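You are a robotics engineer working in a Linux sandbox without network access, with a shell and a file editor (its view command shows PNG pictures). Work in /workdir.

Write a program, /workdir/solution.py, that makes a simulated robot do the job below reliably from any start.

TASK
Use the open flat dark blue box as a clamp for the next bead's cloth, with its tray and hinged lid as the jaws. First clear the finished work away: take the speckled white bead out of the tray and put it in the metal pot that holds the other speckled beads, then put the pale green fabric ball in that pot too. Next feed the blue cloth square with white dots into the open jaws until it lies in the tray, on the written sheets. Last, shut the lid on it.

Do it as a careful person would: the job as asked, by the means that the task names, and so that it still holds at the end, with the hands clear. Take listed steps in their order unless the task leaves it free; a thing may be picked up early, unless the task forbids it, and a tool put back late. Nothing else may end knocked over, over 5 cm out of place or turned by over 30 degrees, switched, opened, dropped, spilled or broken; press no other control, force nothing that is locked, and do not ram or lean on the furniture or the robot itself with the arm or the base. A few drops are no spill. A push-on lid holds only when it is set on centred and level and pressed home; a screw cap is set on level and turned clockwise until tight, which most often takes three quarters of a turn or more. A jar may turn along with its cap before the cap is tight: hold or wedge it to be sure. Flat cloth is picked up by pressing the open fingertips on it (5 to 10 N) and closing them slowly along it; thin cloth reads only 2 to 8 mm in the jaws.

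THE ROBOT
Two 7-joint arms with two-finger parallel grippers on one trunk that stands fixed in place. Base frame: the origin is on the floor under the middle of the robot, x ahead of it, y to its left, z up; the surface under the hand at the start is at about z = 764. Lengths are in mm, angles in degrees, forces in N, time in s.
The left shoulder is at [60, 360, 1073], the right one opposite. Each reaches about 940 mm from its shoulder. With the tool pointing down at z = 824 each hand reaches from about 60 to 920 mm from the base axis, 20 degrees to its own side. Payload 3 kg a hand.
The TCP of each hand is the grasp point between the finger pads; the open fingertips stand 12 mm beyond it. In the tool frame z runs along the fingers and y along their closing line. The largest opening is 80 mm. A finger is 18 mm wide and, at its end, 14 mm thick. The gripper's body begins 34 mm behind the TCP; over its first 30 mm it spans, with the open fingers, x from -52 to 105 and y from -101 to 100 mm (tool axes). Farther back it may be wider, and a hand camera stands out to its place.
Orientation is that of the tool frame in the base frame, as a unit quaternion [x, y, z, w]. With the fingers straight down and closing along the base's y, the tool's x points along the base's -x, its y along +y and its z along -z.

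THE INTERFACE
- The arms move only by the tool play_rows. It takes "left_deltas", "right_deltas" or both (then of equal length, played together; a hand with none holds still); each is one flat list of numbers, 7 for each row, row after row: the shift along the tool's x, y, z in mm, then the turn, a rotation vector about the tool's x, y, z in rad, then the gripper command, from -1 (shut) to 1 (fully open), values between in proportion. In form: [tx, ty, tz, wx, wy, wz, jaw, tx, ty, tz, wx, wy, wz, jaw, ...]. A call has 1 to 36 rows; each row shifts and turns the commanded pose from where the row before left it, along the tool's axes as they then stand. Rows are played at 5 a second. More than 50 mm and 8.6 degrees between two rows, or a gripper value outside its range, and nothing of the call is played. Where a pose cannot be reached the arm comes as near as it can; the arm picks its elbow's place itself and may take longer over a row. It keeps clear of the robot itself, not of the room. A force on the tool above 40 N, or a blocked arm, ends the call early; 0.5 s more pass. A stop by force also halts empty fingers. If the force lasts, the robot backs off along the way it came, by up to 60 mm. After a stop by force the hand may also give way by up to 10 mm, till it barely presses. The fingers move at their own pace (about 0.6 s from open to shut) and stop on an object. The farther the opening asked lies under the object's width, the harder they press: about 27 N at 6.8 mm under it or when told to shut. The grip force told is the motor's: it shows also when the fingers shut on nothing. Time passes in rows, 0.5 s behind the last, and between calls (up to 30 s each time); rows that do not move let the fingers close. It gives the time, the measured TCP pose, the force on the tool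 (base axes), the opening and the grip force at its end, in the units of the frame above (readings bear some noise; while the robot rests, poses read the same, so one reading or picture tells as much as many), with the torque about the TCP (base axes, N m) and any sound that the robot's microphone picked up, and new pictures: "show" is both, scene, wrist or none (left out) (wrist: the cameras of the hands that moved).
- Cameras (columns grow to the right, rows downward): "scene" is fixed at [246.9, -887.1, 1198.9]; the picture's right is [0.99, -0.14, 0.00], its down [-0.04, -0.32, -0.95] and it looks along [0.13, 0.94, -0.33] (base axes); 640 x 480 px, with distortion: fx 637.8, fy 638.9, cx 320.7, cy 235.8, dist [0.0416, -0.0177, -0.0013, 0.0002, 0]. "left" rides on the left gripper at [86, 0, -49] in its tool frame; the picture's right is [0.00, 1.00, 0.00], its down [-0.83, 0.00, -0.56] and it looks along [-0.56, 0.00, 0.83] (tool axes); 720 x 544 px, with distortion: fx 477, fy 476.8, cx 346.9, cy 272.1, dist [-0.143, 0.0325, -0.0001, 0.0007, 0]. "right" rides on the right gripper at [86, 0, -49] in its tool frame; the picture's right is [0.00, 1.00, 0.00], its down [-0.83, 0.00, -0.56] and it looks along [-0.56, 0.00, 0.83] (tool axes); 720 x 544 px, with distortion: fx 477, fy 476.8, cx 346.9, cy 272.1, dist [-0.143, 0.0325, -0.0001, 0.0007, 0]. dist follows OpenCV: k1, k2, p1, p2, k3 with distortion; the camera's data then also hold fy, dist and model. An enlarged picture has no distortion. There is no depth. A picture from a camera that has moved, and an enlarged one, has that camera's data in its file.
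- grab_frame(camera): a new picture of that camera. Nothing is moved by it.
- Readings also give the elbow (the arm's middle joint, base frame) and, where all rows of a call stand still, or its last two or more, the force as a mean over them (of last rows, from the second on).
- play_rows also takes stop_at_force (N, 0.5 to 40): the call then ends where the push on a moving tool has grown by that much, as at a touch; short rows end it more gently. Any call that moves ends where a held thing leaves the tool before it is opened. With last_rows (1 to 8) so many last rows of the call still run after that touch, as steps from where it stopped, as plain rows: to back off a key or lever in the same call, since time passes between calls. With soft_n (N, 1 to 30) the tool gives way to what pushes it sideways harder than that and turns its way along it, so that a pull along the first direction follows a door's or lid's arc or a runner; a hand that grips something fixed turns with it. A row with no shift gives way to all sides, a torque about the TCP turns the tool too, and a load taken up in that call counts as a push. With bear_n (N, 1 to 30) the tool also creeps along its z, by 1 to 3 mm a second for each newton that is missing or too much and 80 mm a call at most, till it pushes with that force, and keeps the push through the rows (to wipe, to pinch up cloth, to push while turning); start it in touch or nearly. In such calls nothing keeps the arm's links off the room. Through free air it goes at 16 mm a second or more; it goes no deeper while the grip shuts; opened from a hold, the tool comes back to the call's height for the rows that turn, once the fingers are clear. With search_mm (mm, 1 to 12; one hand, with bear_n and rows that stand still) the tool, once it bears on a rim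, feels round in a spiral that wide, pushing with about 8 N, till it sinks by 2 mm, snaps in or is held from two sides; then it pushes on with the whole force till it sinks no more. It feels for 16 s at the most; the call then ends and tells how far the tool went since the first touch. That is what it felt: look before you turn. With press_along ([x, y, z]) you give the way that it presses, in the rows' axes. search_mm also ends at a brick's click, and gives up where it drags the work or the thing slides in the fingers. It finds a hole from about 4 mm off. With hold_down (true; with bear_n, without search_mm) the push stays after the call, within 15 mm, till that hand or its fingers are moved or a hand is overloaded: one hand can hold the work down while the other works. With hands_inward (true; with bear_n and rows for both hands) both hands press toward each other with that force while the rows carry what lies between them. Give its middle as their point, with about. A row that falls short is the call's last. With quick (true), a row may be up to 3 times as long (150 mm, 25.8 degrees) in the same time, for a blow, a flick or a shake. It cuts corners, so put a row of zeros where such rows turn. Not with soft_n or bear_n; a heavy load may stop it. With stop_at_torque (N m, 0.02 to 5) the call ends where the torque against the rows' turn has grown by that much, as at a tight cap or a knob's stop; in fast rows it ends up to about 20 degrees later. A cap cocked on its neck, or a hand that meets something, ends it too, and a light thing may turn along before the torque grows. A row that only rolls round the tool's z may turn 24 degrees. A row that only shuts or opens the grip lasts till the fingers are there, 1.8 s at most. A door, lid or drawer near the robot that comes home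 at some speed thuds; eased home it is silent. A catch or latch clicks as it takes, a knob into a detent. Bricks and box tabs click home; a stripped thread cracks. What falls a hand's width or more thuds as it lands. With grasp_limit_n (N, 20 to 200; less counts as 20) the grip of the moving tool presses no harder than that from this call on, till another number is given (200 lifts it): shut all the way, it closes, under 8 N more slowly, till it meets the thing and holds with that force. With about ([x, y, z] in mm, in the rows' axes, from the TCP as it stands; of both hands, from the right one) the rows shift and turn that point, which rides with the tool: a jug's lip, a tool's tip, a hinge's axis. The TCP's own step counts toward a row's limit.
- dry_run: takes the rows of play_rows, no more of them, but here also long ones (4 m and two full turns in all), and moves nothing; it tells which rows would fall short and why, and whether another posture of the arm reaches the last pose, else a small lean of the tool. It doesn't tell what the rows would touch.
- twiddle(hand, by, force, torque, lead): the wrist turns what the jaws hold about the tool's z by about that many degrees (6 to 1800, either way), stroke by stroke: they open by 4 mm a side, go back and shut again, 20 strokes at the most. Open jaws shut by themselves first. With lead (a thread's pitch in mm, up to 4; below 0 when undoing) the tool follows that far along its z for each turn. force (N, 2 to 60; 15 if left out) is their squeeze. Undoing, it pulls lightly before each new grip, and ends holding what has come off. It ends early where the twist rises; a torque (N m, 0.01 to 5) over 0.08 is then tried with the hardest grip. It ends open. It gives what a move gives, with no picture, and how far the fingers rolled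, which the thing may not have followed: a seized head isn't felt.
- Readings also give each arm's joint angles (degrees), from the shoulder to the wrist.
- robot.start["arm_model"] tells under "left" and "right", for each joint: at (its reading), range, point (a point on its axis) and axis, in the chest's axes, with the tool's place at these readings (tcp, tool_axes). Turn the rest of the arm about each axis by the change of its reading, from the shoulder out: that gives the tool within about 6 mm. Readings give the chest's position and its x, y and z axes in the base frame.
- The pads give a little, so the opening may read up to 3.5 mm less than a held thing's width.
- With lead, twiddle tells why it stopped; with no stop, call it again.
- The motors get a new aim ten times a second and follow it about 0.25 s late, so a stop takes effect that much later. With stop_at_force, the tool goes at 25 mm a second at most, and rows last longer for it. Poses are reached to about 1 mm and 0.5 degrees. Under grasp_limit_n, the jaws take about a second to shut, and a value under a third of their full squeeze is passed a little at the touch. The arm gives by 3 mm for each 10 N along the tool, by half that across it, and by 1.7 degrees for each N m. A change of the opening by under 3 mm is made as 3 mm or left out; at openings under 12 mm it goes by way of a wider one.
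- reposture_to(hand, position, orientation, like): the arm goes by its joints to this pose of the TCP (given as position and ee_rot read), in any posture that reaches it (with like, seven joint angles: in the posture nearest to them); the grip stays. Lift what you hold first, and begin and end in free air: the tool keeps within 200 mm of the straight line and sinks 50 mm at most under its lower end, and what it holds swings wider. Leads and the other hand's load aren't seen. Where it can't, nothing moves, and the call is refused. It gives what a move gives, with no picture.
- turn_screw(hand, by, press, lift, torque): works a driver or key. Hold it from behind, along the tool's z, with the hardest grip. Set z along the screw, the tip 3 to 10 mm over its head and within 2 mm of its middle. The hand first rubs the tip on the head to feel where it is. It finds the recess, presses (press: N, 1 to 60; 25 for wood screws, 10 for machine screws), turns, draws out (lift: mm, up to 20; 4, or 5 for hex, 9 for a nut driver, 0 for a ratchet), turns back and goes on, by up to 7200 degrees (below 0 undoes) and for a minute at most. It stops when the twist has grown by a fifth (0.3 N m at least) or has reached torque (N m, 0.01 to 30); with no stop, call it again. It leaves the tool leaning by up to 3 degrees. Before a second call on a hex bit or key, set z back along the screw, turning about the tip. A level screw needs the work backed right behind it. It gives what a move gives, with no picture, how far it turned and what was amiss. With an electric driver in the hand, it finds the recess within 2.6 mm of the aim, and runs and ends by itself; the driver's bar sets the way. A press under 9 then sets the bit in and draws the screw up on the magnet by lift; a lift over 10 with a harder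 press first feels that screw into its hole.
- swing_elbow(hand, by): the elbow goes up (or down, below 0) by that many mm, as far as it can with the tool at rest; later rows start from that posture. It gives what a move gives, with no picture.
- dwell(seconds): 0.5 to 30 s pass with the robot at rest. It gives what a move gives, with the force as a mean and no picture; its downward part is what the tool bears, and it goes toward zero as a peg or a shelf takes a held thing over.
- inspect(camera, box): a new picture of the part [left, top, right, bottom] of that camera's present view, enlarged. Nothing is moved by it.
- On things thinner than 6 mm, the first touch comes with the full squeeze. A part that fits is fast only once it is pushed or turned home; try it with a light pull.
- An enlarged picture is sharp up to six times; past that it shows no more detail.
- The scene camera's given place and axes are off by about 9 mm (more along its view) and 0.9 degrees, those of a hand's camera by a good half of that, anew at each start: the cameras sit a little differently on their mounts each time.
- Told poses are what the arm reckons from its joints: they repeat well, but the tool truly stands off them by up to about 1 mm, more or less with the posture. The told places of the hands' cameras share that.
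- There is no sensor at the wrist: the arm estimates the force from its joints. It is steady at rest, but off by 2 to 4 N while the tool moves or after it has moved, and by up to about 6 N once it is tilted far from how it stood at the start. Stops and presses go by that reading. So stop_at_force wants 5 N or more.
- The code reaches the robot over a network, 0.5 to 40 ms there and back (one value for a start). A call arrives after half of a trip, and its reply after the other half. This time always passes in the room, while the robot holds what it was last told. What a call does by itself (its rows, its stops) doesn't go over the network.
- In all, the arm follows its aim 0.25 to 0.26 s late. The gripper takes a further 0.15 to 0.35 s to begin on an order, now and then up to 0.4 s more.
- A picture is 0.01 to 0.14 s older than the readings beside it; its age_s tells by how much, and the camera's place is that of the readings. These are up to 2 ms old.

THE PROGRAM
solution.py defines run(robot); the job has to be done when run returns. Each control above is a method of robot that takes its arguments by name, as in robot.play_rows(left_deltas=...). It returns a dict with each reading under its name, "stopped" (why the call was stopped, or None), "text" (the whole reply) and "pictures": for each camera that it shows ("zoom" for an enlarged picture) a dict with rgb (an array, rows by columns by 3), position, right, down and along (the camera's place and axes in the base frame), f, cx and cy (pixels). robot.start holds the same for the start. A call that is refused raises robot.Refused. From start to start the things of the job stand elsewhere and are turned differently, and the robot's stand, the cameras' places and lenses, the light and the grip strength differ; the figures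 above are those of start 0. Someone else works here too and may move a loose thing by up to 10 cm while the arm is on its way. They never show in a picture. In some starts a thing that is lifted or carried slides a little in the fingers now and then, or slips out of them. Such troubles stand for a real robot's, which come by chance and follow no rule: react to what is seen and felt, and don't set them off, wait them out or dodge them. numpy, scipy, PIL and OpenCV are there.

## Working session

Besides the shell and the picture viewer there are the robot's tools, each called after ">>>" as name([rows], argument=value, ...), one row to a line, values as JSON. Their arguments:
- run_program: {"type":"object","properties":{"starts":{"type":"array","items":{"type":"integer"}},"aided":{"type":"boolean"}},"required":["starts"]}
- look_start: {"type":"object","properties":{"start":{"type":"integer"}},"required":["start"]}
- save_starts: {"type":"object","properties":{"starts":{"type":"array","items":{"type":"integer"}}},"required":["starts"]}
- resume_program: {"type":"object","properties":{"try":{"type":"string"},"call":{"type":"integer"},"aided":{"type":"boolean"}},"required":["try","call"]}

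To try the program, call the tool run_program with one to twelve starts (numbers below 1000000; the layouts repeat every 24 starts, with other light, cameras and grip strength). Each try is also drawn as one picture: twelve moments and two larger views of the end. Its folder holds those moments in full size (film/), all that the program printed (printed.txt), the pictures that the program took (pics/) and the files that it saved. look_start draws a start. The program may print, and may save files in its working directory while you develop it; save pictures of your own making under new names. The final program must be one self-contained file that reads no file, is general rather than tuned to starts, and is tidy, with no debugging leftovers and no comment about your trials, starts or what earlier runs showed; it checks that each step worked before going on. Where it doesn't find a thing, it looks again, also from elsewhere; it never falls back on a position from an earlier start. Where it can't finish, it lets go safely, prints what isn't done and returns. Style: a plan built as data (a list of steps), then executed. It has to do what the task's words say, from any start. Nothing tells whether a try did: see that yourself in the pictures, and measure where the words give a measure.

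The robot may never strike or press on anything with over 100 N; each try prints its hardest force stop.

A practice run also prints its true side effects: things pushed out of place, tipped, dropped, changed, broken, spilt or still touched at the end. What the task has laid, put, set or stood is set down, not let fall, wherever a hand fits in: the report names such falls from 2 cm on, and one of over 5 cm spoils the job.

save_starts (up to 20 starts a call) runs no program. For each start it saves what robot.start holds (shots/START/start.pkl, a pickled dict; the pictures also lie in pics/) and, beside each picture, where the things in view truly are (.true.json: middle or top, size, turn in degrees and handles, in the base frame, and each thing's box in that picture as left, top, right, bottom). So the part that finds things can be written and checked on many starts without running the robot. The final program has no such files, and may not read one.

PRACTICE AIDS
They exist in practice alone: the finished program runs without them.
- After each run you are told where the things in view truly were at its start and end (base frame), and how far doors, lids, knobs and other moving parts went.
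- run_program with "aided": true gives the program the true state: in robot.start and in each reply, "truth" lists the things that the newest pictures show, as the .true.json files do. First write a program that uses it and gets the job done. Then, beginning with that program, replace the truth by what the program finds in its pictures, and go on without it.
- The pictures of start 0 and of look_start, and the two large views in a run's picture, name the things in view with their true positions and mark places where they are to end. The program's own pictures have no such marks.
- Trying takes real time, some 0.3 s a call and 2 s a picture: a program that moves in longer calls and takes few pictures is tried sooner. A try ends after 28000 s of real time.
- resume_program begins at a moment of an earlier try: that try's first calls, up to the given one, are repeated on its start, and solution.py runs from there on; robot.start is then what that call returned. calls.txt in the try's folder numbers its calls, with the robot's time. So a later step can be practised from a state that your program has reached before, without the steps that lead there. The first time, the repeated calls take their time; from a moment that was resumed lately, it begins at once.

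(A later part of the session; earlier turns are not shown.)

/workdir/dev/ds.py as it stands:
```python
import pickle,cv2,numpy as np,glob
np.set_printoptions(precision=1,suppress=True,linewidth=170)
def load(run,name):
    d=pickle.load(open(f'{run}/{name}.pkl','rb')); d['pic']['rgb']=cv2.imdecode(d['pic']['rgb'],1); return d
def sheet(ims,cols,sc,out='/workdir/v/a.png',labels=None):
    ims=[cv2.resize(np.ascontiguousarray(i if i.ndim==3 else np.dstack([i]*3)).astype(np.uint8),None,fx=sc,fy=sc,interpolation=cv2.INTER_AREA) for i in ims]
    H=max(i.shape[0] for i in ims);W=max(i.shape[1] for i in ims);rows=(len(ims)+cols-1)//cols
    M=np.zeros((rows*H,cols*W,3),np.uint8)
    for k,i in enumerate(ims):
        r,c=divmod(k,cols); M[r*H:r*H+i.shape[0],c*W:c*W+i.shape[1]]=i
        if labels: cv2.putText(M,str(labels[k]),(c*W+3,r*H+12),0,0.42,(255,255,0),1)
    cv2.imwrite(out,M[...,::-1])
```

```bash
cd /workdir; cat dev/m0_head.py dev/m1_motion.py dev/m2_camera.py
```

```text
"""Clears the bead and the ball into the pot, feeds the dotted cloth into the box and shuts its lid.

Lengths are in mm and angles in degrees, in the base frame unless a frame is named.
"""
from dataclasses import dataclass
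from itertools import combinations, product
from typing import Callable

import cv2
import numpy as np
from scipy.ndimage import map_coordinates
from scipy.optimize import least_squares, minimize
from scipy.spatial.distance import cdist
from scipy.spatial.transform import Rotation

UP = np.array([0.0, 0.0, 1.0])

# The robot.
SHOULDERS = {"left": np.array([60.0, 360, 1073]), "right": np.array([60.0, -360, 1073])}
WRIST_RANGE = (238, 690)    # shoulder-to-wrist distances at which the arm is at ease
TIP = 12.0                  # the fingertips stand this far beyond the TCP
HAND = (((-52, -101, -250), (40, 101, -34)), ((0, -35, -250), (105, 35, -34)))  # body and camera, tool frame
CAMERA = np.array([86.0, 0, -49])       # place of the hand's camera, tool frame
SIGHT = np.array([-0.42, 0, 0.907])     # its line of sight through the middle of the free part of the picture
FINGER_ROW = 0.72           # below this share of a picture's height the fingers may be in the way

# The desk and the things on it.
TABLE, MAT = 760, 766       # levels of the bare desk and of the mat
CRUISE = 950                # the TCP clears everything on the desk at this level
HALF_BOX = (67.5, 74)       # half the box's length (front to hinge) and width
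WALL, WALL_TOP, SHEETS = 4, 772, 764
LID, LID_OPEN = 140, 110    # the lid's length to the middle of its tab, and its angle when open
RIM, RIM_TOP, BAIL = 59, 819, 92    # the pot's radius, the level of its rim and the reach of its bail
HEAP = 797                  # level of the middle of what lies on the beads in the pot
CLOTH_SIDE = 110


class Trouble(Exception):
    """A step did not go as meant; it may be tried again."""


def turn(axis, degrees):
    return Rotation.from_rotvec(np.radians(degrees) * np.asarray(axis, float))


def tool(yaw=0.0, tilt=0.0):
    """Fingers down, turned by yaw; a tilt makes the hand's camera look more steeply down."""
    return turn(UP, yaw) * Rotation.from_quat([0, 1, 0, 0]) * turn([0, 1, 0], tilt)


def at(point, z):
    return np.array([point[0], point[1], z], float)


def heading(degrees):
    return turn(UP, degrees).apply([1.0, 0, 0])


def bearing(vector):
    return np.degrees(np.arctan2(vector[1], vector[0]))


def wrapped(degrees, period=360):
    return (degrees + period / 2) % period - period / 2


def apart(a, b):
    """Distance as seen from above."""
    return np.hypot(a[0] - b[0], a[1] - b[1])


class Arm:
    """Moves one hand through poses in the base frame."""

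    def __init__(self, robot, hand):
        self.robot, self.hand, self.reading = robot, hand, robot.start
        self.shoulder = SHOULDERS[hand]
        self.jaw = self.gap

    @property
    def position(self):
        return np.array(self.reading[self.hand + "_position"], float)

    @property
    def rotation(self):
        return Rotation.from_quat(self.reading[self.hand + "_ee_rot"])

    @property
    def gap(self):
        return self.reading[self.hand + "_finger_gap"]

    def outward(self, point):
        return bearing(np.asarray(point) - self.shoulder)

    def at_ease(self, point, rotation):
        along = rotation.apply(UP)
        flange = np.asarray(point) - 207 * along - self.shoulder
        across = flange - (flange @ along) * along
        wrist = flange - 88 * across / np.linalg.norm(across)
        return WRIST_RANGE[0] <= np.linalg.norm(wrist) <= WRIST_RANGE[1]

    def aimed(self, target, height=200):
        """A pose from which the hand's camera looks at the target, as steeply as the arm's reach allows."""
        for tilt, yaw in product((20, 10, 0, -10, -20), (0, self.outward(target), -30)):
            rotation = tool(yaw, tilt)
            sight, camera = rotation.apply(SIGHT), rotation.apply(CAMERA)
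            point = target + sight * (height + camera[2]) / sight[2] - camera
            if self.at_ease(point, rotation):
                return point, rotation
        raise Trouble(f"the hand cannot look at {np.round(target)}")

    def leaned(self, point, rotation):
        """The pose, leaning to or from the shoulder as little as the arm's reach asks."""
        for lean in sorted(range(-40, 41), key=abs):
            candidate = turn(heading(self.outward(point) + 90), lean) * rotation
            if self.at_ease(point, candidate):
                return np.array(point, float), candidate
        raise Trouble(f"{np.round(point)} is out of reach")

    def play(self, rows, **options):
        """Plays the rows and returns why they were stopped, or None."""
        for first in range(0, len(rows), 36):
            deltas = np.ravel(rows[first:first + 36]).tolist()
            self.reading = self.robot.play_rows(**{self.hand + "_deltas": deltas}, **options)
            if self.reading["stopped"]:
                break
        return self.reading["stopped"]

    def rows(self, poses, step):
        point, rotation, rows = self.position, self.rotation, []
        for goal, goal_rotation in poses:
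            goal_rotation = rotation if goal_rotation is None else goal_rotation
            shift, twist = goal - point, (rotation.inv() * goal_rotation).as_rotvec()
            count = int(max(np.linalg.norm(shift) / step, np.linalg.norm(twist) / 0.14)) + 1
            for i in range(count):
                axes = rotation * Rotation.from_rotvec(twist * i / count)
                rows.append([*axes.inv().apply(shift / count), *twist / count, self.command])
            point, rotation = goal, goal_rotation
        return rows

    @property
    def command(self):
        return float(np.clip(self.jaw / 40 - 1, -1, 1))

    def move(self, *poses, step=40, jaw=None, **options):
        """Goes through (point, rotation) poses; a rotation of None keeps the one before."""
        self.jaw = self.jaw if jaw is None else jaw
        stopped = self.play(self.rows(poses, step), **options)
        if stopped or np.linalg.norm(self.position - poses[-1][0]) > 10:
            raise Trouble(stopped or f"{np.round(poses[-1][0])} was not reached")

    def rise(self, z, step=40, jaw=None):
        if self.position[2] < z - 1:
            self.move(self.leaned(at(self.position, z), self.rotation), step=step, jaw=jaw)

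    def travel(self, point, rotation, level=CRUISE, jaw=None):
        """Goes up to the level, across and down."""
        poses = [self.leaned(at(self.position, level), self.rotation)] if self.position[2] < level - 1 else []
        poses += [self.leaned(at(point, level), rotation)] if point[2] < level - 1 else []
        self.move(*poses, (point, rotation), jaw=jaw)

    def feel(self, point, highest, step=4):
        """Goes slowly down toward the point till it touches; tells whether it came below the given level."""
        for force in (5, 6, 8):
            self.play(self.rows([(point, None)], step), stop_at_force=force)
            if self.position[2] < highest:
                return True
        return False

    def grip(self, jaw, rows=2, **options):
        self.jaw = jaw
        return self.play([[0, 0, 0, 0, 0, 0, self.command]] * rows, **options)

    def pressing(self, force):
        return {"bear_n": force, "press_along": self.rotation.inv().apply(-UP).tolist()}


class View:
    """A picture of the hand's camera; mount corrects its place (mm), turn (degrees) and focal length (%)."""

    def __init__(self, picture, mount=np.zeros(7)):
        self.picture, self.rgb = picture, picture["rgb"]
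        told = np.array([picture["right"], picture["down"], picture["along"]], float)
        self.eye = np.array(picture["position"], float) + mount[:3] @ told
        self.axes = Rotation.from_rotvec(np.radians(mount[3:6])).as_matrix() @ told
        fx, fy = np.array([picture["f"], picture["fy"]]) * (1 + mount[6] / 100)
        self.lens = np.array([[fx, 0, picture["cx"]], [0, fy, picture["cy"]], [0, 0, 1]])
        self.dist = np.array(picture["dist"], float)

    def pixels(self, points):
        local = (np.asarray(points, float) - self.eye) @ self.axes.T
        depth = np.maximum(local[..., 2], 1)
        x, y = np.clip(local[..., 0] / depth, -1.2, 1.2), np.clip(local[..., 1] / depth, -1.2, 1.2)
        k1, k2, p1, p2, k3 = self.dist
        r2 = x * x + y * y
        radial = 1 + r2 * (k1 + r2 * (k2 + r2 * k3))
        u = x * radial + 2 * p1 * x * y + p2 * (r2 + 2 * x * x)
        v = y * radial + 2 * p2 * x * y + p1 * (r2 + 2 * y * y)
        return np.stack([u, v], -1) * np.diag(self.lens)[:2] + self.lens[:2, 2]

    def rays(self, pixels):
        flat = cv2.undistortPoints(np.reshape(pixels, (-1, 1, 2)).astype(float), self.lens, self.dist)[:, 0]
        rays = np.column_stack([flat, np.ones(len(flat))]) @ self.axes
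        return rays / np.linalg.norm(rays, axis=1, keepdims=True)

    def lowered(self, points, z):
        """Where the lines of sight through the points meet the level z."""
        rays = np.asarray(points, float) - self.eye
        return self.eye + rays * (z - self.eye[2]) / rays[..., 2:]


class Chart:
    """What a view shows of the level z, as seen from straight above: columns along x, rows along y."""

    def __init__(self, view, z, middle=None, reach=400, scale=1.0):
        middle = view.lowered(view.eye + view.axes[2], z) if middle is None else middle
        self.view, self.z, self.scale = view, z, scale
        self.corner = np.array(middle[:2], float) - reach
        steps = np.arange(int(2 * reach * scale))
        pixels = view.pixels(self.points(np.stack(np.meshgrid(steps, steps), -1))).astype(np.float32)
        height, width = view.rgb.shape[:2]
        u, v = pixels[..., 0], pixels[..., 1]
        self.seen = (u > 1) & (u < width - 2) & (v > 1) & (v < FINGER_ROW * height)
        self.rgb = cv2.remap(view.rgb, u, v, cv2.INTER_LINEAR, borderMode=cv2.BORDER_REPLICATE)

    def points(self, cells):
        flat = self.corner + np.asarray(cells, float) / self.scale
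        return np.concatenate([flat, np.full(flat.shape[:-1] + (1,), float(self.z))], -1)

    def cells(self, points):
        return (np.asarray(points, float)[..., :2] - self.corner) * self.scale


def shared_marks(views, z):
    """Pixels of the same marks in two views, as (first view, second view, pixels, pixels)."""
    sift, marks, pairs = cv2.SIFT_create(2500, contrastThreshold=0.025), [], []
    for view in views:
        chart = Chart(view, z, scale=1.2)
        inside = cv2.erode(chart.seen.astype(np.uint8), np.ones((11, 11)))
        keys, looks = sift.detectAndCompute(cv2.cvtColor(chart.rgb, cv2.COLOR_RGB2GRAY), inside)
        marks.append((chart.points(np.reshape([key.pt for key in keys], (-1, 2))), looks))
    for i, j in combinations(range(len(views)), 2):
        (here, these), (there, those) = marks[i], marks[j]
        if min(len(here), len(there)) < 10:
            continue
        near = (cdist(here, there) < 35).astype(np.uint8)
        found = cv2.BFMatcher().knnMatch(these, those, 2, near)
        good = [m[0] for m in found if len(m) == 2 and m[0].distance < min(0.6 * m[1].distance, 220)]
        if len(good) >= 8:
            pairs.append((i, j, views[i].pixels(here[[m.queryIdx for m in good]]),
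                          views[j].pixels(there[[m.trainIdx for m in good]])))
    return pairs


def crossings(views, pairs):
    """Where the paired lines of sight come closest, and by how much they miss each other."""
    points, misses = [], []
    for i, j, first, second in pairs:
        a, b, base = views[i].rays(first), views[j].rays(second), views[j].eye - views[i].eye
        normal = np.cross(a, b)
        size = np.linalg.norm(normal, axis=1)
        points.append(views[i].eye + a * (np.sum(np.cross(base, b) * normal, 1) / size ** 2)[:, None])
        misses.append(normal @ base / size)
    return np.concatenate(points), np.concatenate(misses)


def calibrate(pictures):
    """The correction of the camera's mount that makes the pictures agree on the marks of the desk."""
    level = (TABLE + MAT) / 2
    pairs = shared_marks([View(picture) for picture in pictures], level)
    mount, spread = np.zeros(7), np.array([4, 4, 4, 0.4, 0.4, 0.4, 1])

    def errors(guess):
        points, misses = crossings([View(picture, guess) for picture in pictures], pairs)
        return np.concatenate([misses / 0.3, (points[:, 2] - level) / 4, guess / spread])

    for loss in ("soft_l1", "cauchy") if pairs else ():
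        mount = least_squares(errors, mount, loss=loss, x_scale=spread).x
    return mount
```

```bash
cd /workdir; cat dev/m4_job.py
```

```text
@dataclass(frozen=True)
class Thing:
    name: str
    level: float                # the level of what is seen of it
    finder: Callable

    def find(self, view):
        return self.finder(view)


@dataclass(frozen=True)
class RoundThing:
    name: str
    level: float                # the level of its middle
    radius: float
    score: Callable
    least: float                # the score from which it counts as seen
    yaw: float                  # the hand's turn for the grasp where nothing is in the way
    carry: float                # the TCP's level at which it, and what hangs from it, clears the pot

    def find(self, view):
        return find_round(view, self, self.level)


BOX = Thing("open box", SHEETS, find_box)
POT = Thing("pot of beads", HEAP, find_pot)
CLOTH = Thing("dotted cloth", TABLE, find_cloth)
BEAD = RoundThing("white bead", 777, 13.2, bead_score, least=0.47, yaw=30, carry=865)
BALL = RoundThing("green ball", 781, 18, ball_score, least=0.38, yaw=90, carry=CRUISE)

# Poses from which the hand's camera sees the whole desk: (TCP, yaw, tilt).
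SURVEY = (((345, -280, 1080), 0, 22), ((540, -220, 1080), 45, 10), ((540, 20, 1080), 0, 5),
          ((470, 200, 1080), 90, 5), ((370, 90, 1070), 0, 22))
PARKED = np.array([350.0, 600, 1100])   # where the left hand waits


def lid_edge(angle):
    """The middle of the lid's tab at that opening, in the box's frame."""
    return np.array([HALF_BOX[0], 0, WALL_TOP]) + turn([0, 1, 0], angle).apply([-LID, 0, 0])


def clearance(obstacles, point, rotation, opening):
    """The least distance between the points and the hand."""
    local = rotation.inv().apply(obstacles - point)
    fingers = ((-9, -opening / 2 - 14, -34), (9, opening / 2 + 14, TIP))
    return min(np.linalg.norm(np.maximum(low - local, local - high).clip(0), axis=1).min()
               for low, high in (*HAND, fingers))


class Job:
    def __init__(self, robot):
        self.robot, self.arm = robot, Arm(robot, "right")
        self.mount, self.places = np.zeros(7), {}
        self.held = None            # what the right hand holds
        self.misses = []            # (thing, yaw) of the grasps that failed

    # Looking.

    def snap(self):
        return View(self.robot.grab_frame(camera="right")["pictures"]["right"], self.mount)

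    def look_from(self, point, yaw, tilt):
        self.arm.travel(*self.arm.leaned(point, tool(yaw, tilt)))
        return self.snap()

    def look_at(self, point):
        self.arm.travel(*self.arm.aimed(point), jaw=None if self.held else 80)
        return self.snap()

    def survey(self):
        Arm(self.robot, "left").move((PARKED, tool()))
        pictures = [self.look_from(*pose).picture for pose in SURVEY]
        self.mount = calibrate(pictures)
        for picture, thing in product(pictures, (BOX, POT, CLOTH, BEAD, BALL)):
            self.places[thing] = thing.find(View(picture, self.mount)) or self.places.get(thing)

    def knows_the_desk(self):
        return all(self.places.get(thing) or self.find(thing) for thing in (BOX, POT, CLOTH, BEAD, BALL))

    def find(self, thing):
        """Finds the thing afresh from straight above: where it was last seen, else anywhere on the desk."""
        for pose in (None, *SURVEY):
            place = thing.find(self.look_from(*pose)) if pose else self.places.get(thing)
            for _ in range(3):
                if place is None:
                    break
                self.view = self.look_at(at(place.centre, thing.level))
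                aim, place = place, thing.find(self.view)
                if place and apart(place.centre, aim.centre) < 25:
                    self.places[thing] = place
                    return place
        raise Trouble(f"the {thing.name} is nowhere to be seen")

    def obstacles(self):
        """Points on the box's walls, on its open lid, and on the pot's rim and bail."""
        steps = np.linspace(-1, 1, 25)
        walls = [at(np.multiply(HALF_BOX, spot), WALL_TOP) for s in steps for spot in ((-1, s), (s, -1), (s, 1))]
        hinge = np.array([HALF_BOX[0], 0, WALL_TOP])
        lid = [hinge + share * (lid_edge(LID_OPEN) - hinge) + [0, s * HALF_BOX[1], 0]
               for s, share in product(steps, np.linspace(0, 1, 20))]
        pot = [at(self.places[POT].centre + radius * heading(angle), RIM_TOP + 5)
               for radius, angle in product((RIM, BAIL), range(0, 360, 5))]
        return np.vstack([self.places[BOX].world(walls + lid), pot])

    # The bead and the ball.

    def put_in_pot(self, thing):
        if self.held is None:
            self.pick(thing)
        self.set_in_pot(thing)

    def grasp(self, thing, point, opening):
        """The hand's pose at the point that keeps best clear of the box and the pot."""
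        obstacles, outward = self.obstacles(), self.arm.outward(point)

        def merit(yaw):
            failed = sum(missed is thing and abs(wrapped(yaw - tried, 180)) < 25 for missed, tried in self.misses)
            room = clearance(obstacles, *self.arm.leaned(point, tool(yaw)), opening)
            return min(room, 8) - 3 * failed - abs(yaw - thing.yaw) / 100

        return max((yaw for yaw in range(-90, 151, 15) if abs(yaw - outward) < 100), key=merit)

    def pick(self, thing):
        arm = self.arm
        point = at(self.find(thing).centre, thing.level + 3.5)
        self.places[BOX] = find_box(self.view) or self.places[BOX]
        opening = 2 * thing.radius + 29
        yaw = self.grasp(thing, point, opening)
        _, rotation = arm.leaned(point, tool(yaw))
        above = point - 70 * rotation.apply(UP)
        arm.travel(above, rotation, jaw=opening)
        if not find_round(self.snap(), thing, thing.level, point, 8, thing.least / 2):
            raise Trouble(f"the {thing.name} is no longer under the hand")
        if arm.feel(point, point[2] + 7):
            arm.grip(0, grasp_limit_n=20)
            if 0.8 * thing.radius < arm.gap < 2.2 * thing.radius:
                self.held = thing
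                return arm.move((above, None), step=20)
        self.misses.append((thing, yaw))
        arm.grip(opening)
        raise Trouble(f"the {thing.name} was not caught")

    def set_in_pot(self, thing):
        arm, level = self.arm, thing.carry
        for _ in range(3):
            pot = self.places[POT].centre
            above, rotation = arm.leaned(at(pot, RIM_TOP + 46), tool(arm.outward(pot)))
            way = np.linspace(at(arm.position, level), at(pot, level), 20)
            free = all(clearance(self.obstacles(), point, turned, 30) > 10
                       for point, turned in product(way, (arm.rotation, rotation)))
            arm.travel(above, rotation, level if free else CRUISE)
            seen = find_pot(self.snap())
            if seen and apart(seen.centre, pot) < 8:
                break
            self.places[POT] = seen or self.find(POT)
        else:
            raise Trouble("the pot does not stay under the hand")
        if not arm.feel(at(pot, HEAP - 19), RIM_TOP + thing.radius - 16):
            raise Trouble(f"the {thing.name} does not go down into the pot")
        arm.grip(2 * thing.radius + 8)
        self.held = None
        arm.move((above, None), step=20)

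    def is_in_pot(self, thing):
        pot = self.find(POT)
        return bool(find_round(self.view, thing, HEAP, pot.centre, RIM - 8, 0.75 * thing.least))

    # The cloth.

    def feed_cloth(self):
        arm = self.arm
        box, cloth = self.find(BOX), self.find(CLOTH)
        side = np.sign(box.local(cloth.centre)[1])
        way = box.yaw - 90 * side
        floor = self.pinch(cloth, way)
        level = floor + 58
        arm.move((at(arm.position + 12 * heading(way), level), None), step=8)
        yaw = wrapped(box.yaw, 180)
        arm.move((box.world([3, 145 * side, level]), tool(yaw)), (box.world([1, 110 * side, level]), None), step=12)
        hanging = find_cloth(self.snap())
        if arm.gap < 0.7 or hanging is None:
            raise Trouble("the cloth has slipped out")
        tail = straight_edge(hanging, way + 180)
        yaw -= 0 if tail is None else 0.85 * wrapped(tail - way - 180)
        arm.move((box.world([1, 15 * side, level]), tool(yaw)), step=12)
        arm.move((box.world([1, -27 * side, floor + 9]), None), step=10)
        arm.grip(16)
        self.held = None
        arm.rise(floor + 40, step=8)

    def pinch(self, cloth, way):
        """Pinches the middle of the cloth's edge that faces that way; returns the TCP's level on the desk."""
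        arm = self.arm
        edge = Place(*cloth.centre[:2], way + wrapped(cloth.yaw - way, 90))
        outline = edge.local(cloth.outline)
        reach = outline[abs(outline[:, 1]) < 9, 0].max() + 0.5
        depth = 31 + 3 * min(sum(missed is CLOTH for missed, _ in self.misses), 3)
        opening = depth + 10
        point = edge.world([reach - depth + opening / 2, 0, TABLE + TIP])
        arm.travel(point + 70 * UP, tool(wrapped(edge.yaw + 90, 180)), jaw=opening)
        arm.move((point + 10 * UP, None))
        if not arm.feel(point - 6 * UP, point[2] + 4, step=2):
            raise Trouble("the fingers do not come down on the cloth")
        arm.grip(opening, 4, **arm.pressing(9))
        floor = arm.position[2]
        arm.grip(0, grasp_limit_n=200, **arm.pressing(9))
        if arm.gap < 0.7:
            self.misses.append((CLOTH, edge.yaw))
            raise Trouble("the cloth was not caught")
        self.held = CLOTH
        return floor

    def cloth_is_in_tray(self):
        box = self.find(BOX)
        cloth = find_cloth(self.view, MAT)
        if cloth is None:
            return False
        self.places[CLOTH] = cloth
        outline = box.local(cloth.outline)[:, :2].astype(np.float32)
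        return np.all(abs(outline) < HALF_BOX) and cv2.contourArea(outline) > 0.5 * CLOTH_SIDE ** 2

    # The lid.

    def shut_lid(self):
        arm, box = self.arm, self.find(BOX)

        def on_tab(angle, opening, depth):
            """The pose at which the far finger lies behind the lid's tab, reaching that deep past its edge."""
            rotation = turn(UP, box.yaw) * turn([0, 1, 0], -np.clip(90 - angle, 0, 30)) * tool(90)
            return box.world(lid_edge(angle)) - rotation.apply([0, opening / 2, TIP - depth]), rotation

        arm.travel(*on_tab(LID_OPEN, 0, -45), jaw=40)
        arm.move(on_tab(LID_OPEN, 0, 16), step=10)
        arm.move(*[on_tab(angle, 20, 17) for angle in range(LID_OPEN - 5, 54, -5)], jaw=20)
        arm.grip(70)
        arm.move(*[on_tab(angle, 70, np.interp(angle, (6, 40), (10, 15))) for angle in range(40, 5, -4)])
        arm.move((arm.position - 20 * heading(box.yaw), None), step=3)
        arm.move((arm.position - 15 * heading(box.yaw) + 40 * UP, None))

    def lid_is_shut(self):
        view = self.look_at(at(self.places[BOX].centre, WALL_TOP))
        return find_box(view) is None and find_cloth(view, WALL_TOP) is None

    # After trouble.

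    def recover(self):
        """Notes whether the hand still holds its thing and draws the hand clear."""
        arm = self.arm
        arm.grip(arm.jaw)
        if self.held and arm.gap < (0.7 if self.held is CLOTH else 8):
            self.held = None
        arm.rise(TABLE + 100, step=15)

    def let_go(self):
        """Sets down what is still held and leaves the hand open, clear of everything."""
        arm = self.arm
        if self.held:
            arm.feel(at(arm.position, TABLE + TIP), MAT + 25)
            arm.grip(arm.gap + 15)
        arm.rise(CRUISE, step=20)


@dataclass(frozen=True)
class Step:
    words: str
    act: Callable
    check: Callable
    things: tuple = ()
    tries: int = 6


PLAN = (
    Step("look over the desk", Job.survey, Job.knows_the_desk, tries=2),
    Step("put the white bead in the pot of beads", Job.put_in_pot, Job.is_in_pot, (BEAD,)),
    Step("put the green ball in the pot of beads", Job.put_in_pot, Job.is_in_pot, (BALL,)),
    Step("feed the dotted cloth into the tray", Job.feed_cloth, Job.cloth_is_in_tray),
    Step("shut the lid", Job.shut_lid, Job.lid_is_shut, tries=3),
)


def carry_out(job, step):
    """Tries the step till its check holds; tells whether it does."""
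    troubles = (Trouble, job.robot.Refused)
    for _ in range(step.tries):
        try:
            try:
                step.act(job, *step.things)
            except troubles as trouble:
                print(f"{step.words}: {trouble}")
                job.recover()
            if job.held is None and step.check(job, *step.things):
                return True
        except troubles as trouble:
            print(f"{step.words}: {trouble}")
    return False


def run(robot):
    job = Job(robot)
    for number, step in enumerate(PLAN):
        if not carry_out(job, step):
            print("Not done:", "; ".join(left.words for left in PLAN[number:]))
            return job.let_go()
    print("The job is done.")
```

```bash
cd /workdir; cat dev/m3_find.py dev/h1.py dev/pre.py dev/x1.py res.sh
```

```text
class Place:
    """Where a thing is on the desk and how it is turned; of the cloth, also its outline."""

    def __init__(self, x, y, yaw=0.0, outline=None):
        self.centre, self.yaw, self.outline = np.array([x, y, 0.0]), yaw, outline

    def world(self, points):
        return self.centre + turn(UP, self.yaw).apply(np.array(points, float))

    def local(self, points):
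        return turn(UP, -self.yaw).apply(np.array(points, float) - self.centre)


def grid(reach, scale):
    steps = np.arange(-int(reach * scale), int(reach * scale) + 1) / scale
    return np.meshgrid(steps, steps)


def band(chart, inner, outer):
    """A kernel that averages over a ring (or, from 0, over a disc)."""
    radius = np.hypot(*grid(outer, chart.scale))
    inside = (radius >= inner) & (radius <= outer)
    return (inside / inside.sum()).astype(np.float32)


def averaged(image, kernel):
    return cv2.filter2D(image.astype(np.float32), -1, kernel, borderType=cv2.BORDER_CONSTANT)


def peaks(chart, score, least, spacing):
    """The points at the local maxima of a score, the best first."""
    score, found = score.copy(), []
    while len(found) < 6:
        _, best, _, cell = cv2.minMaxLoc(score)
        if best < least:
            break
        found.append(chart.points(cell))
        cv2.circle(score, cell, int(spacing * chart.scale), -1, -1)
    return found


def tints(chart):
    """Brightness, and how much red and blue there is beside green (as logarithms)."""
    rgb = cv2.GaussianBlur(chart.rgb.astype(np.float32), (0, 0), 0.6 * chart.scale) + 4
    return rgb[..., 1], np.log(rgb[..., 0] / rgb[..., 1]), np.log(rgb[..., 2] / rgb[..., 1])


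def cloth_cells(chart):
    """The largest patch of strong blue with white dots, or None."""
    light, red, blue = tints(chart)
    strong = ((blue - red > 0.6) & (blue > 0.28) & chart.seen).astype(np.uint8)
    whole = cv2.morphologyEx(strong, cv2.MORPH_CLOSE, (band(chart, 0, 5) > 0).astype(np.uint8))
    count, labels, stats, _ = cv2.connectedComponentsWithStats(whole)
    for label in 1 + np.argsort(-stats[1:, cv2.CC_STAT_AREA])[:4]:
        patch = labels == label
        dots = patch & (light > 1.35 * np.median(light[patch & (strong > 0)]))
        if patch.sum() > 900 * chart.scale ** 2 and cv2.connectedComponents(dots.astype(np.uint8))[0] > 8:
            return patch
    return None


def box_cells(chart):
    _, red, blue = tints(chart)
    cloth = cloth_cells(chart)
    teal = (blue - red > 0.13) & (red < -0.07) & chart.seen
    return teal if cloth is None else teal & ~cloth


def find_box(view):
    """The place of the open box, with its x pointing to its hinge, or None."""
    chart = Chart(view, WALL_TOP, scale=0.4)
    teal = (2.0 * box_cells(chart) - 1).astype(np.float32) * chart.seen
    across, along = grid(125, chart.scale)
    best = (0.6, None)
    for yaw in range(-180, 180, 5):
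        cos, sin = np.cos(np.radians(yaw)), np.sin(np.radians(yaw))
        x, y = cos * across + sin * along, cos * along - sin * across
        out = np.maximum(abs(x) - HALF_BOX[0], abs(y) - HALF_BOX[1])
        parts = (((out > -7) & (out < -1), 0.35), ((out < -16), -0.2), ((out > 4) & (out < 14) & (x < 40), -0.25),
                 ((x > HALF_BOX[0]) & (x < HALF_BOX[0] + 22) & (abs(y) < HALF_BOX[1] - 10), 0.2))
        _, score, _, cell = cv2.minMaxLoc(averaged(teal, sum(part * weight / part.sum() for part, weight in parts)))
        if score > best[0]:
            best = (score, [*chart.points(cell)[:2], yaw])
    return best[1] and fit_walls(view, best[1])


def fit_walls(view, guess):
    """Lays the outline of the front and side walls on the edges in the picture."""
    steps = np.linspace(-0.9, 0.9, 19)
    edge = np.array([[-1, s, 0] for s in steps] + [[s, side, 0] for side in (-1, 1) for s in steps[:15]])
    normals = np.trunc(edge)
    edge = edge * [*HALF_BOX, 0]
    facing = np.sum((Place(*guess).local(view.eye) - edge) * normals, axis=1) > 0
    edge[:, 2] = np.where(facing, TABLE, WALL_TOP)
    blueness = cv2.GaussianBlur(view.rgb[..., 2].astype(np.float32) - view.rgb[..., 0], (0, 0), 1.2)

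    def misfit(pose, gap):
        inner, outer = (map_coordinates(blueness, view.pixels(Place(*pose).world(edge + normals * shift)).T[::-1],
                                        order=1) for shift in (-gap, gap))
        return -np.sum(np.clip(inner - outer, 0, None))

    for gap in (4, 2, 1):
        simplex = guess + np.vstack([np.zeros(3), gap * np.eye(3)])
        guess = minimize(misfit, guess, (gap,), "Nelder-Mead", options={"initial_simplex": simplex, "xatol": 0.05}).x
    return Place(*guess)


def find_cloth(view, z=TABLE):
    """The place of the dotted cloth, or None."""
    chart = Chart(view, z, reach=330, scale=1.5)
    patch = cloth_cells(chart)
    if patch is None:
        return None
    outline = max(cv2.findContours(patch.astype(np.uint8), cv2.RETR_EXTERNAL, cv2.CHAIN_APPROX_NONE)[0], key=len)
    outline = chart.points(outline[:, 0])
    (x, y), _, yaw = cv2.minAreaRect(outline[:, :2].astype(np.float32))
    return Place(x, y, yaw, outline)


def straight_edge(cloth, way):
    """The outward heading of the cloth's straight edge that faces about that way, or None."""
    corners = cv2.approxPolyDP(cv2.convexHull(cloth.outline[:, :2].astype(np.float32)), 2, True)[:, 0]
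    for side in np.roll(corners, -1, axis=0) - corners:
        off = wrapped(bearing(side) - 90 - way)
        if np.linalg.norm(side) > 0.7 * CLOTH_SIDE and abs(off) < 35:
            return way + off
    return None


def roundness(chart, radius):
    """How well the edges round each cell follow a circle of that radius, from 0 to 1."""
    def smooth(image):
        return cv2.GaussianBlur(image, (0, 0), 0.8 * chart.scale)

    image = smooth(np.log(chart.rgb.astype(np.float32) + 15))
    gx, gy = (cv2.Sobel(image, -1, *order) * (chart.scale / 8) for order in ((1, 0), (0, 1)))
    xx, xy, yy = (smooth(np.sum(product, axis=2)) for product in (gx * gx, gx * gy, gy * gy))
    weight, total = chart.seen / (xx + yy + 0.002), 0
    for angle in np.arange(24) * np.pi / 12:
        radial = ((xx - yy) * np.cos(2 * angle) + 2 * xy * np.sin(2 * angle)) * weight
        shift = -radius * chart.scale * np.array([[np.cos(angle)], [np.sin(angle)]])
        total = total + cv2.warpAffine(radial.astype(np.float32), np.hstack([np.eye(2), shift]), radial.shape)
    return np.clip(total / 24, 0, 1)


def bead_score(chart, radius):
    """A white disc with coloured speckles."""
    light, red, blue = tints(chart)
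    tint = np.hypot(red - 0.03, blue)
    disc = band(chart, 0, 0.85 * radius)
    white = averaged((tint < 0.2) & (light > 50) & chart.seen, disc)
    speckled = averaged(tint > 0.35, disc)
    return roundness(chart, radius) * np.clip(white / 0.65, 0, 1) ** 2 * np.clip(speckled / 0.02, 0, 1)


def ball_score(chart, radius):
    """A pale green disc that stands out from what is round it."""
    light, red, blue = tints(chart)
    glaring = (light > 250) & (blue < -0.03)
    green = ((red < 0.06) & (blue < -0.12) & (red + blue < -0.18) & (light > 45) | glaring) & chart.seen
    filled = averaged(green, band(chart, 0, 0.85 * radius)) - averaged(green, band(chart, radius + 3, radius + 9))
    return np.sqrt(roundness(chart, radius)) * np.clip(filled, 0, 1) ** 2


def find_round(view, thing, z, near=None, within=330, least=None):
    """The place of what looks most like the round thing at that level, or None."""
    chart = Chart(view, z, near, within + 35, scale=1.25)
    found = peaks(chart, thing.score(chart, thing.radius), least or thing.least, 2 * thing.radius)
    return next((Place(*point[:2]) for point in found if near is None or apart(point, near) < within), None)


def find_pot(view):
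    """The place of the pale rim round a dark inside with beads of several colours, or None."""
    chart = Chart(view, RIM_TOP, reach=330)
    light, red, blue = tints(chart)
    pale = (light > 1.8 * cv2.erode(light, np.ones((13, 13)))) & (blue - red > -0.2) & chart.seen
    ring = band(chart, RIM - 1.5, RIM + 1.5)
    rim = averaged(pale, ring) - averaged(pale, band(chart, RIM - 12, RIM - 6))
    rim /= np.maximum(averaged(chart.seen, ring), 0.6)
    hue, saturation, value = cv2.split(cv2.cvtColor(cv2.GaussianBlur(chart.rgb, (0, 0), 1), cv2.COLOR_RGB2HSV))
    motley = (saturation > 100) & (value > 35) & (hue > 20) & (hue < 165) & chart.seen
    found = peaks(chart, rim * (averaged(motley, band(chart, 0, RIM - 10)) > 0.008), 0.55, RIM)
    return Place(*found[0][:2]) if found else None


# ---- development harness ----
import builtins, pickle, sys, traceback, time as _time
_LOG=open('log.txt','w'); np.set_printoptions(precision=1,suppress=True)
def log(*a): builtins.print(*a,file=_LOG); _LOG.flush()
def print(*a): log('RES',*a); builtins.print(*a)
class _Spy:
    def __init__(s,r): s.r=r; s.start=r.start; s.Refused=r.Refused; s.n=0; s.k=0
    def __getattr__(s,name):
        def call(**kw):
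            rep=getattr(s.r,name)(**kw); s.n+=1
            f=sys._getframe(1); st=[]
            while f and len(st)<5: st.append(f.f_code.co_name); f=f.f_back
            if name=='grab_frame':
                p=dict(rep['pictures'][kw['camera']]); p['rgb']=cv2.imencode('.jpg',p['rgb'],[1,97])[1]
                pickle.dump({'pic':p,'all':rep.get('truth'),'mount':_J[0].mount,'stack':st},open(f'c{s.n:03d}.pkl','wb'))
                log(s.n,'snap',st[1:4],[(t['name'][:14],t['centre']) for t in rep.get('truth') or [] if t['name'][:9] in('finished ','pot of fi','fabric ba','patchwork','flat box ') and t['centre'][2]<2000][:0])
            else:
                h='left' if 'left_deltas' in kw else 'right'
                log(s.n,f"t={rep['t']:.1f}",'/'.join(st[1:4]),h[0],np.array(rep[h+'_position']),'gap',rep[h+'_finger_gap'],'F',np.array(rep[h+'_wrist_force']),'stop='+str(rep['stopped'])[:90])
            return rep
        return call
_J=[]
_init=Job.__init__
def _i(self,robot): _init(self,robot); _J.append(self)
Job.__init__=_i
_find=Job.find
def _f(self,thing):
    old=self.places.get(thing); p=_find(self,thing)
    log('RES MOVED' if old is not None and apart(old.centre,p.centre)>15 else 'found',thing.name,p.centre[:2],round(p.yaw,1),'was',None if old is None else old.centre[:2]); return p
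Job.find=_f
_se=straight_edge
def straight_edge(c,w):
    r=_se(c,w); log('RES tail',None if r is None else round(wrapped(r-w),1)); return r
_run=run
def run(robot):
    try: _run(_Spy(robot))
    except Exception: log('RES',traceback.format_exc()); raise
    log('mount',_J[0].mount)
from ds import *
import os
for f in ['m0_head','m1_motion','m2_camera','m3_find','m4_job']: exec(open(f'/workdir/dev/{f}.py').read())
RUNS=sorted(glob.glob('/workdir/runs/017_*'))+sorted(glob.glob('/workdir/runs/016_*'))
BEADN,POTN,BALLN,CLOTHN,BOXN,LIDN='finished fabric bead','pot of finished beads','fabric ball','patchwork square','flat box for recipe sheets','lid of the recipe box'
def mount_of(r):
    fn=r+'/mount.npy'
    if os.path.exists(fn): return np.load(fn)
    m=calibrate([load(r,n)['pic'] for n in ['survey0','survey1','survey2','survey3','survey4']]); np.save(fn,m); return m
def getview(r,n):
    d=load(r,n); return View(d['pic'],mount_of(r)),d['truth']
def cv(r,n):
    d=load(glob.glob(f'/workdir/runs/{r}')[0],f'c{n:03d}'); return View(d['pic'],d['mount'])


def run(robot):
    A=Arm(robot,'right'); n=[0]
    def pic():
        r=robot.inspect(camera='right',box=[200,280,500,544]); n[0]+=1
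        cv2.imwrite(f'z{n[0]}.png',r['pictures']['zoom']['rgb'][...,::-1])
    pic()
    A.grip(0,grasp_limit_n=200,**A.pressing(9)); print(A.gap,A.position); pic()
    A.move((A.position+[0,0,8],None),step=3); print(A.gap); pic()
    A.move((A.position+[0,0,15],None),step=5); print(A.gap); pic()
#!/bin/bash
for r in $(ls -d runs/$1_* | sort -V); do echo == $r; grep -E 'RES' $r/log.txt | sed -e 's/gf.* z [0-9.]*//' -e 's/\.0\([],]\)/\1/g' -e 's/^RES //'; grep -h 'stop=[^N]' $r/log.txt | grep -v 'as much as' | sed 's/.*stop=//' | cut -c1-80 | sort | uniq -c; done
```

View /workdir/runs/020_start168/z1.png

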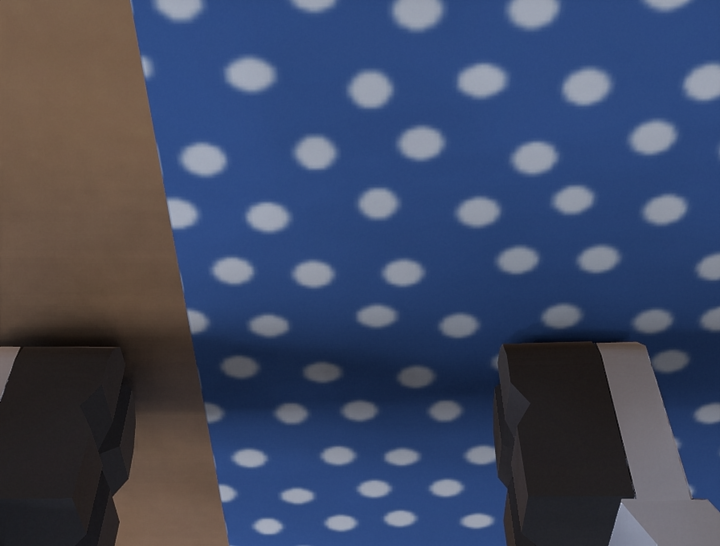

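View /workdir/runs/020_start168/z2.png

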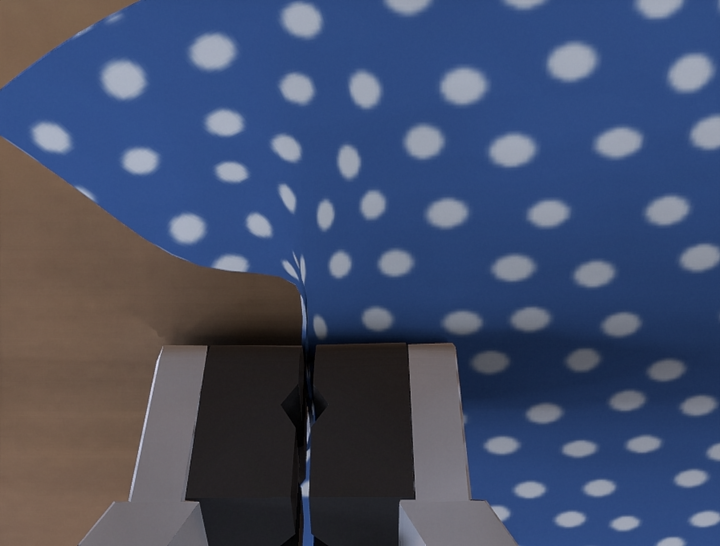

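```bash
cd /workdir; cat runs/020_start168/printed.txt | tail -20; tail -8 runs/020_start168/calls.txt | cut -c1-300; sed -n 40,60p runs/019_start168/log.txt | cut -c1-220; for f in dev/e1[0-3].py; do echo "# $f"; cat $f; done
```

```text
1.6 [374.3 348.5 773.4]
Traceback (most recent call last):
  File "solution.py", line 780, in run
    A.move((A.position+[0,0,8],None),step=3); print(A.gap); pic()
    ~~~~~~^^^^^^^^^^^^^^^^^^^^^^^^^^^^^^^^^^
  File "solution.py", line 150, in move
    raise Trouble(stopped or f"{np.round(poses[-1][0])} was not reached")
<run_path>.Trouble: stopped in row 3 (right hand): the held thing left the tool; the commanded pose is now the measured one
44 84.5 s play_rows
45 85.4 s play_rows
46 87.3 s play_rows
47 88.7 s play_rows
48 88.7 s inspect
49 90.3 s play_rows
50 90.3 s inspect
51 91.6 s play_rows
37 t=73.2 move/set_in_pot/put_in_pot r [ 273.7 -279.8  865.1] gap 43.7 F [ 0.3  0.1 -0.7] stop=None
38 t=75.1 move/travel/look_at r [ 315.9 -279.6  997.5] gap 79.7 F [-0.8  0.8  0.4] stop=None
39 snap ['look_at', 'find', '_f'] []
found pot of beads [ 269.7 -280. ] 0.0 was [ 274.1 -279.7]
40 t=78.3 move/travel/look_at r [451.5 171.1 964.1] gap 79.7 F [-0.4  0.2  0.3] stop=None
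41 snap ['look_at', 'find', '_f'] []
found open box [411.2 171.5] -0.0 was [411.2 171.3]
42 t=82.0 move/travel/look_at r [304.1 382.1 960.9] gap 79.7 F [ 0.3  0.6 -0.1] stop=None
43 snap ['look_at', 'find', '_f'] []
found dotted cloth [371.4 391.7] 4.0 was [372.  381.8]
44 t=84.5 move/travel/pinch r [373.5 346.5 842. ] gap 40.6 F [0.3 1.1 0.4] stop=None
45 t=85.4 move/pinch/feed_cloth r [374.1 347.7 782.4] gap 40.6 F [0.  1.2 1.1] stop=None
46 t=87.3 feel/pinch/feed_cloth r [374.5 347.2 773.5] gap 40.6 F [0.7 0.4 2.5] stop=stopped in row 7 (right hand): the force on the tool changed by as much as was asked; the 
47 t=88.7 grip/pinch/feed_cloth r [374.9 348.1 773.3] gap 40.3 F [-0.8 -1.   9.6] stop=None
48 t=90.2 grip/pinch/feed_cloth r [374.2 348.3 773.6] gap 0.0 F [-1.5  0.3  9.4] stop=None
RES feed the dotted cloth into the tray: the cloth was not caught
49 t=91.2 grip/recover/carry_out r [374.2 348.3 773.6] gap 0.0 F [-1.5  0.3  9.6] stop=None
50 t=92.9 move/rise/recover r [375.1 347.9 854.1] gap 0.0 F [-0.4  0.4 -0.8] stop=None
51 t=95.8 move/travel/look_at r [450.9 172.3 963. ] gap 80.0 F [-0.1 -0.5  0.9] stop=None
52 snap ['look_at', 'find', '_f'] []
found open box [411.2 171.1] -0.1 was [411.2 171.5]
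# dev/e10.py
def run(robot):
    b = Bot(robot); c=b.T(CLOTH); k=layout(robot); box=b.T(BOX); Y=box[1]
    b.go('left',[350,600,1100],ori())
    h='right'
    bead_away(b)
    g=50
    off,d,Hh={1:(-25,25,40),3:(0,27,50),4:(-38,27,35),8:(0,27,125)}[k]
    R=ori(4)
    b.path(h,[([380,Y,980],R),([c[0],c[1]-55,900],R)],jaw=g)
    p=c[:2]+Rot.from_euler('z',4,degrees=True).apply([off,-55+d-g/2,0])[:2]
    pinch(b,h,p,R,g,grasp_limit_n=200)
    q=b.pos(h)
    b.go(h,[q[0],q[1],793],mm=5); cls(b,h,f'lift')
    if b.st[h+'_finger_gap']>0.8:
        b.go(h,[q[0],q[1],773+Hh],mm=8); cls(b,h,f'lift2'); zoomscene(b,[390,Y+120,780],90)
        x=box[0]+off
        if Hh<100:
            b.path(h,[([x,Y+120,773+Hh],ori(0)),([x,Y+40,773+Hh],None)],mm=12); cls(b,h,'half'); zoomscene(b,[390,Y+60,780],90)
            b.path(h,[([x,Y+20,773+Hh],None),([x,Y-55+d/2,782],None)],mm=10); cls(b,h,'in')
        else:
            b.path(h,[([x,Y+45,773+Hh],ori(0))],mm=12); cls(b,h,'half'); zoomscene(b,[390,Y+60,780],90)
            b.path(h,[([x,Y+45,773+90],None),([x,Y-55+d/2,782],None)],mm=10); cls(b,h,'in')
        jaws(b,h,[6,12,14]); b.go(h,b.pos(h)+[0,0,30],mm=6)
        b.go(h,[box[0]-10,Y,900],jaw=70); cls(b,h,'left')
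    shut(b,h)
    b.go(h,[330,Y,860],ori(0,30)); b.look(h)
# dev/e11.py
import os
def run(robot):
    b = Bot(robot); c=b.T(CLOTH); box=b.T(BOX); Y=box[1]
    seed=int(abs(robot.start['pictures']['scene']['position'][0])*1000); rng=np.random.default_rng(seed)
    print('CWD',os.getcwd(),robot.start['left_position'])
    b.go('left',[350,600,1100],ori())
    h='right'
    b.path(h,[([380,Y,1000],ori(4)),([c[0],c[1]-55,900],ori(4))])
    steps=list(rng.permutation([6,12,80,80]))
    for n,(i,j) in enumerate([(1,2),(0,1),(3,0),(2,3)]):
        b.look(h); t=b.truth[CLOTH]; C=np.array(t['own_corners'])[:,:2]
        m=(C[i]+C[j])/2; e=C[j]-C[i]; e/=np.linalg.norm(e); inw=np.array([-e[1],e[0]])
        if inw@(np.array(t['centre'][:2])-m)<0: inw=-inw
        yaw=np.degrees(np.arctan2(inw[1],inw[0]))-90; yaw=(yaw+45)%180-45
        d=rng.choice([24,32]); bear=float(rng.choice([4,9])); step=steps[n]; g=d+rng.choice([8,36])
        R=ori(yaw); p=m+inw*(d-g/2)
        b.go(h,[p[0],p[1],800],R,jaw=g)
        pinch(b,h,p,R,g,bear=bear,step=step,grasp_limit_n=200)
        q=b.pos(h)
        b.go(h,[q[0],q[1],793],mm=5); cls(b,h,f'edge{n} d={d} g={g} bear={bear} step={step} was={t["lies_open"]}')
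        b.path(h,[([*(q[:2]-inw*10),793],None),([*(q[:2]-inw*20),779],None)],mm=10); b.grip(h,20)
        b.go(h,[q[0],q[1],860])
    b.go(h,[300,Y+200,900],ori(0,20)); b.look(h)
# dev/e12.py
def run(robot):
    b = Bot(robot); c=b.T(CLOTH); box=b.T(BOX); Y=box[1]
    b.go('left',[350,600,1100],ori())
    h='right'
    bead_away(b)
    d=35; g=d+14
    off,Hh=[(0,40),(0,58),(-20,40),(0,125),(20,40),(-20,28)][START//24%6]
    R=ori(4)
    b.path(h,[([380,Y,980],R),([c[0],c[1]-55,900],R)],jaw=g)
    p=c[:2]+Rot.from_euler('z',4,degrees=True).apply([off,-55+d-g/2,0])[:2]
    pinch(b,h,p,R,g,bear=9,step=12,grasp_limit_n=200)
    q=b.pos(h)
    b.go(h,[q[0],q[1],793],mm=5); cls(b,h,f'lift {off} {Hh}')
    if b.st[h+'_finger_gap']>0.8:
        b.go(h,[q[0],q[1]-10,773+Hh],mm=8); cls(b,h,f'lift2'); zoomscene(b,[390,Y+120,780],90)
        x=box[0]+off
        if Hh<100:
            b.path(h,[([x,Y+120,773+Hh],ori(0)),([x,Y+40,773+Hh],None)],mm=12); cls(b,h,'half'); zoomscene(b,[390,Y+60,780],90)
            b.path(h,[([x,Y+10,773+Hh],None),([x,Y-55+d/2,782],None)],mm=10); cls(b,h,'in')
        else:
            b.path(h,[([x,Y+45,773+Hh],ori(0))],mm=12); cls(b,h,'half'); zoomscene(b,[390,Y+60,780],90)
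            b.path(h,[([x,Y+45,773+90],None),([x,Y-55+d/2,782],None)],mm=10); cls(b,h,'in')
        b.grip(h,16); b.go(h,b.pos(h)+[0,0,30],mm=6)
        b.go(h,[box[0]-30,Y,900],ori(0,15),jaw=70); cls(b,h,'left')
# dev/e13.py
def run(robot):
    b = Bot(robot); c=b.T(CLOTH); box=b.T(BOX); Y=box[1]
    b.go('left',[350,600,1100],ori())
    h='right'
    b.path(h,[([380,Y,1000],ori(4)),([c[0],c[1]-55,900],ori(4))])
    ds=np.roll([30,37,44,51],START//24)
    for n,(i,j) in enumerate([(1,2),(3,0),(0,1),(2,3)]):
        b.look(h); t=b.truth[CLOTH]; C=np.array(t['own_corners'])[:,:2]
        m=(C[i]+C[j])/2; e=C[j]-C[i]; e/=np.linalg.norm(e); inw=np.array([-e[1],e[0]])
        if inw@(np.array(t['centre'][:2])-m)<0: inw=-inw
        yaw=np.degrees(np.arctan2(inw[1],inw[0]))-90; yaw=(yaw+45)%180-45
        d=ds[n]; g=d+8
        R=ori(yaw); p=m+inw*(d-g/2)
        b.go(h,[p[0],p[1],800],R,jaw=g)
        touch(b,h,p,R,g,bear=9)
        out=[]
        for k in range(4):
            jaws(b,h,[0,0],bear_n=9,grasp_limit_n=200); gap=b.st[h+'_finger_gap']
            jaws(b,h,list(np.arange(10,g-4,10))+[g,g],bear_n=9)
            b.look(h); u=b.truth[CLOTH]; out.append((gap,u['lies_open'],u['top_z']))
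        print('RES',f'edge{n} d={d} was={t["lies_open"]}',out)
        q=b.pos(h)
        b.go(h,[q[0],q[1],860])
    b.go(h,[300,Y+200,900],ori(0,20)); b.look(h)
```

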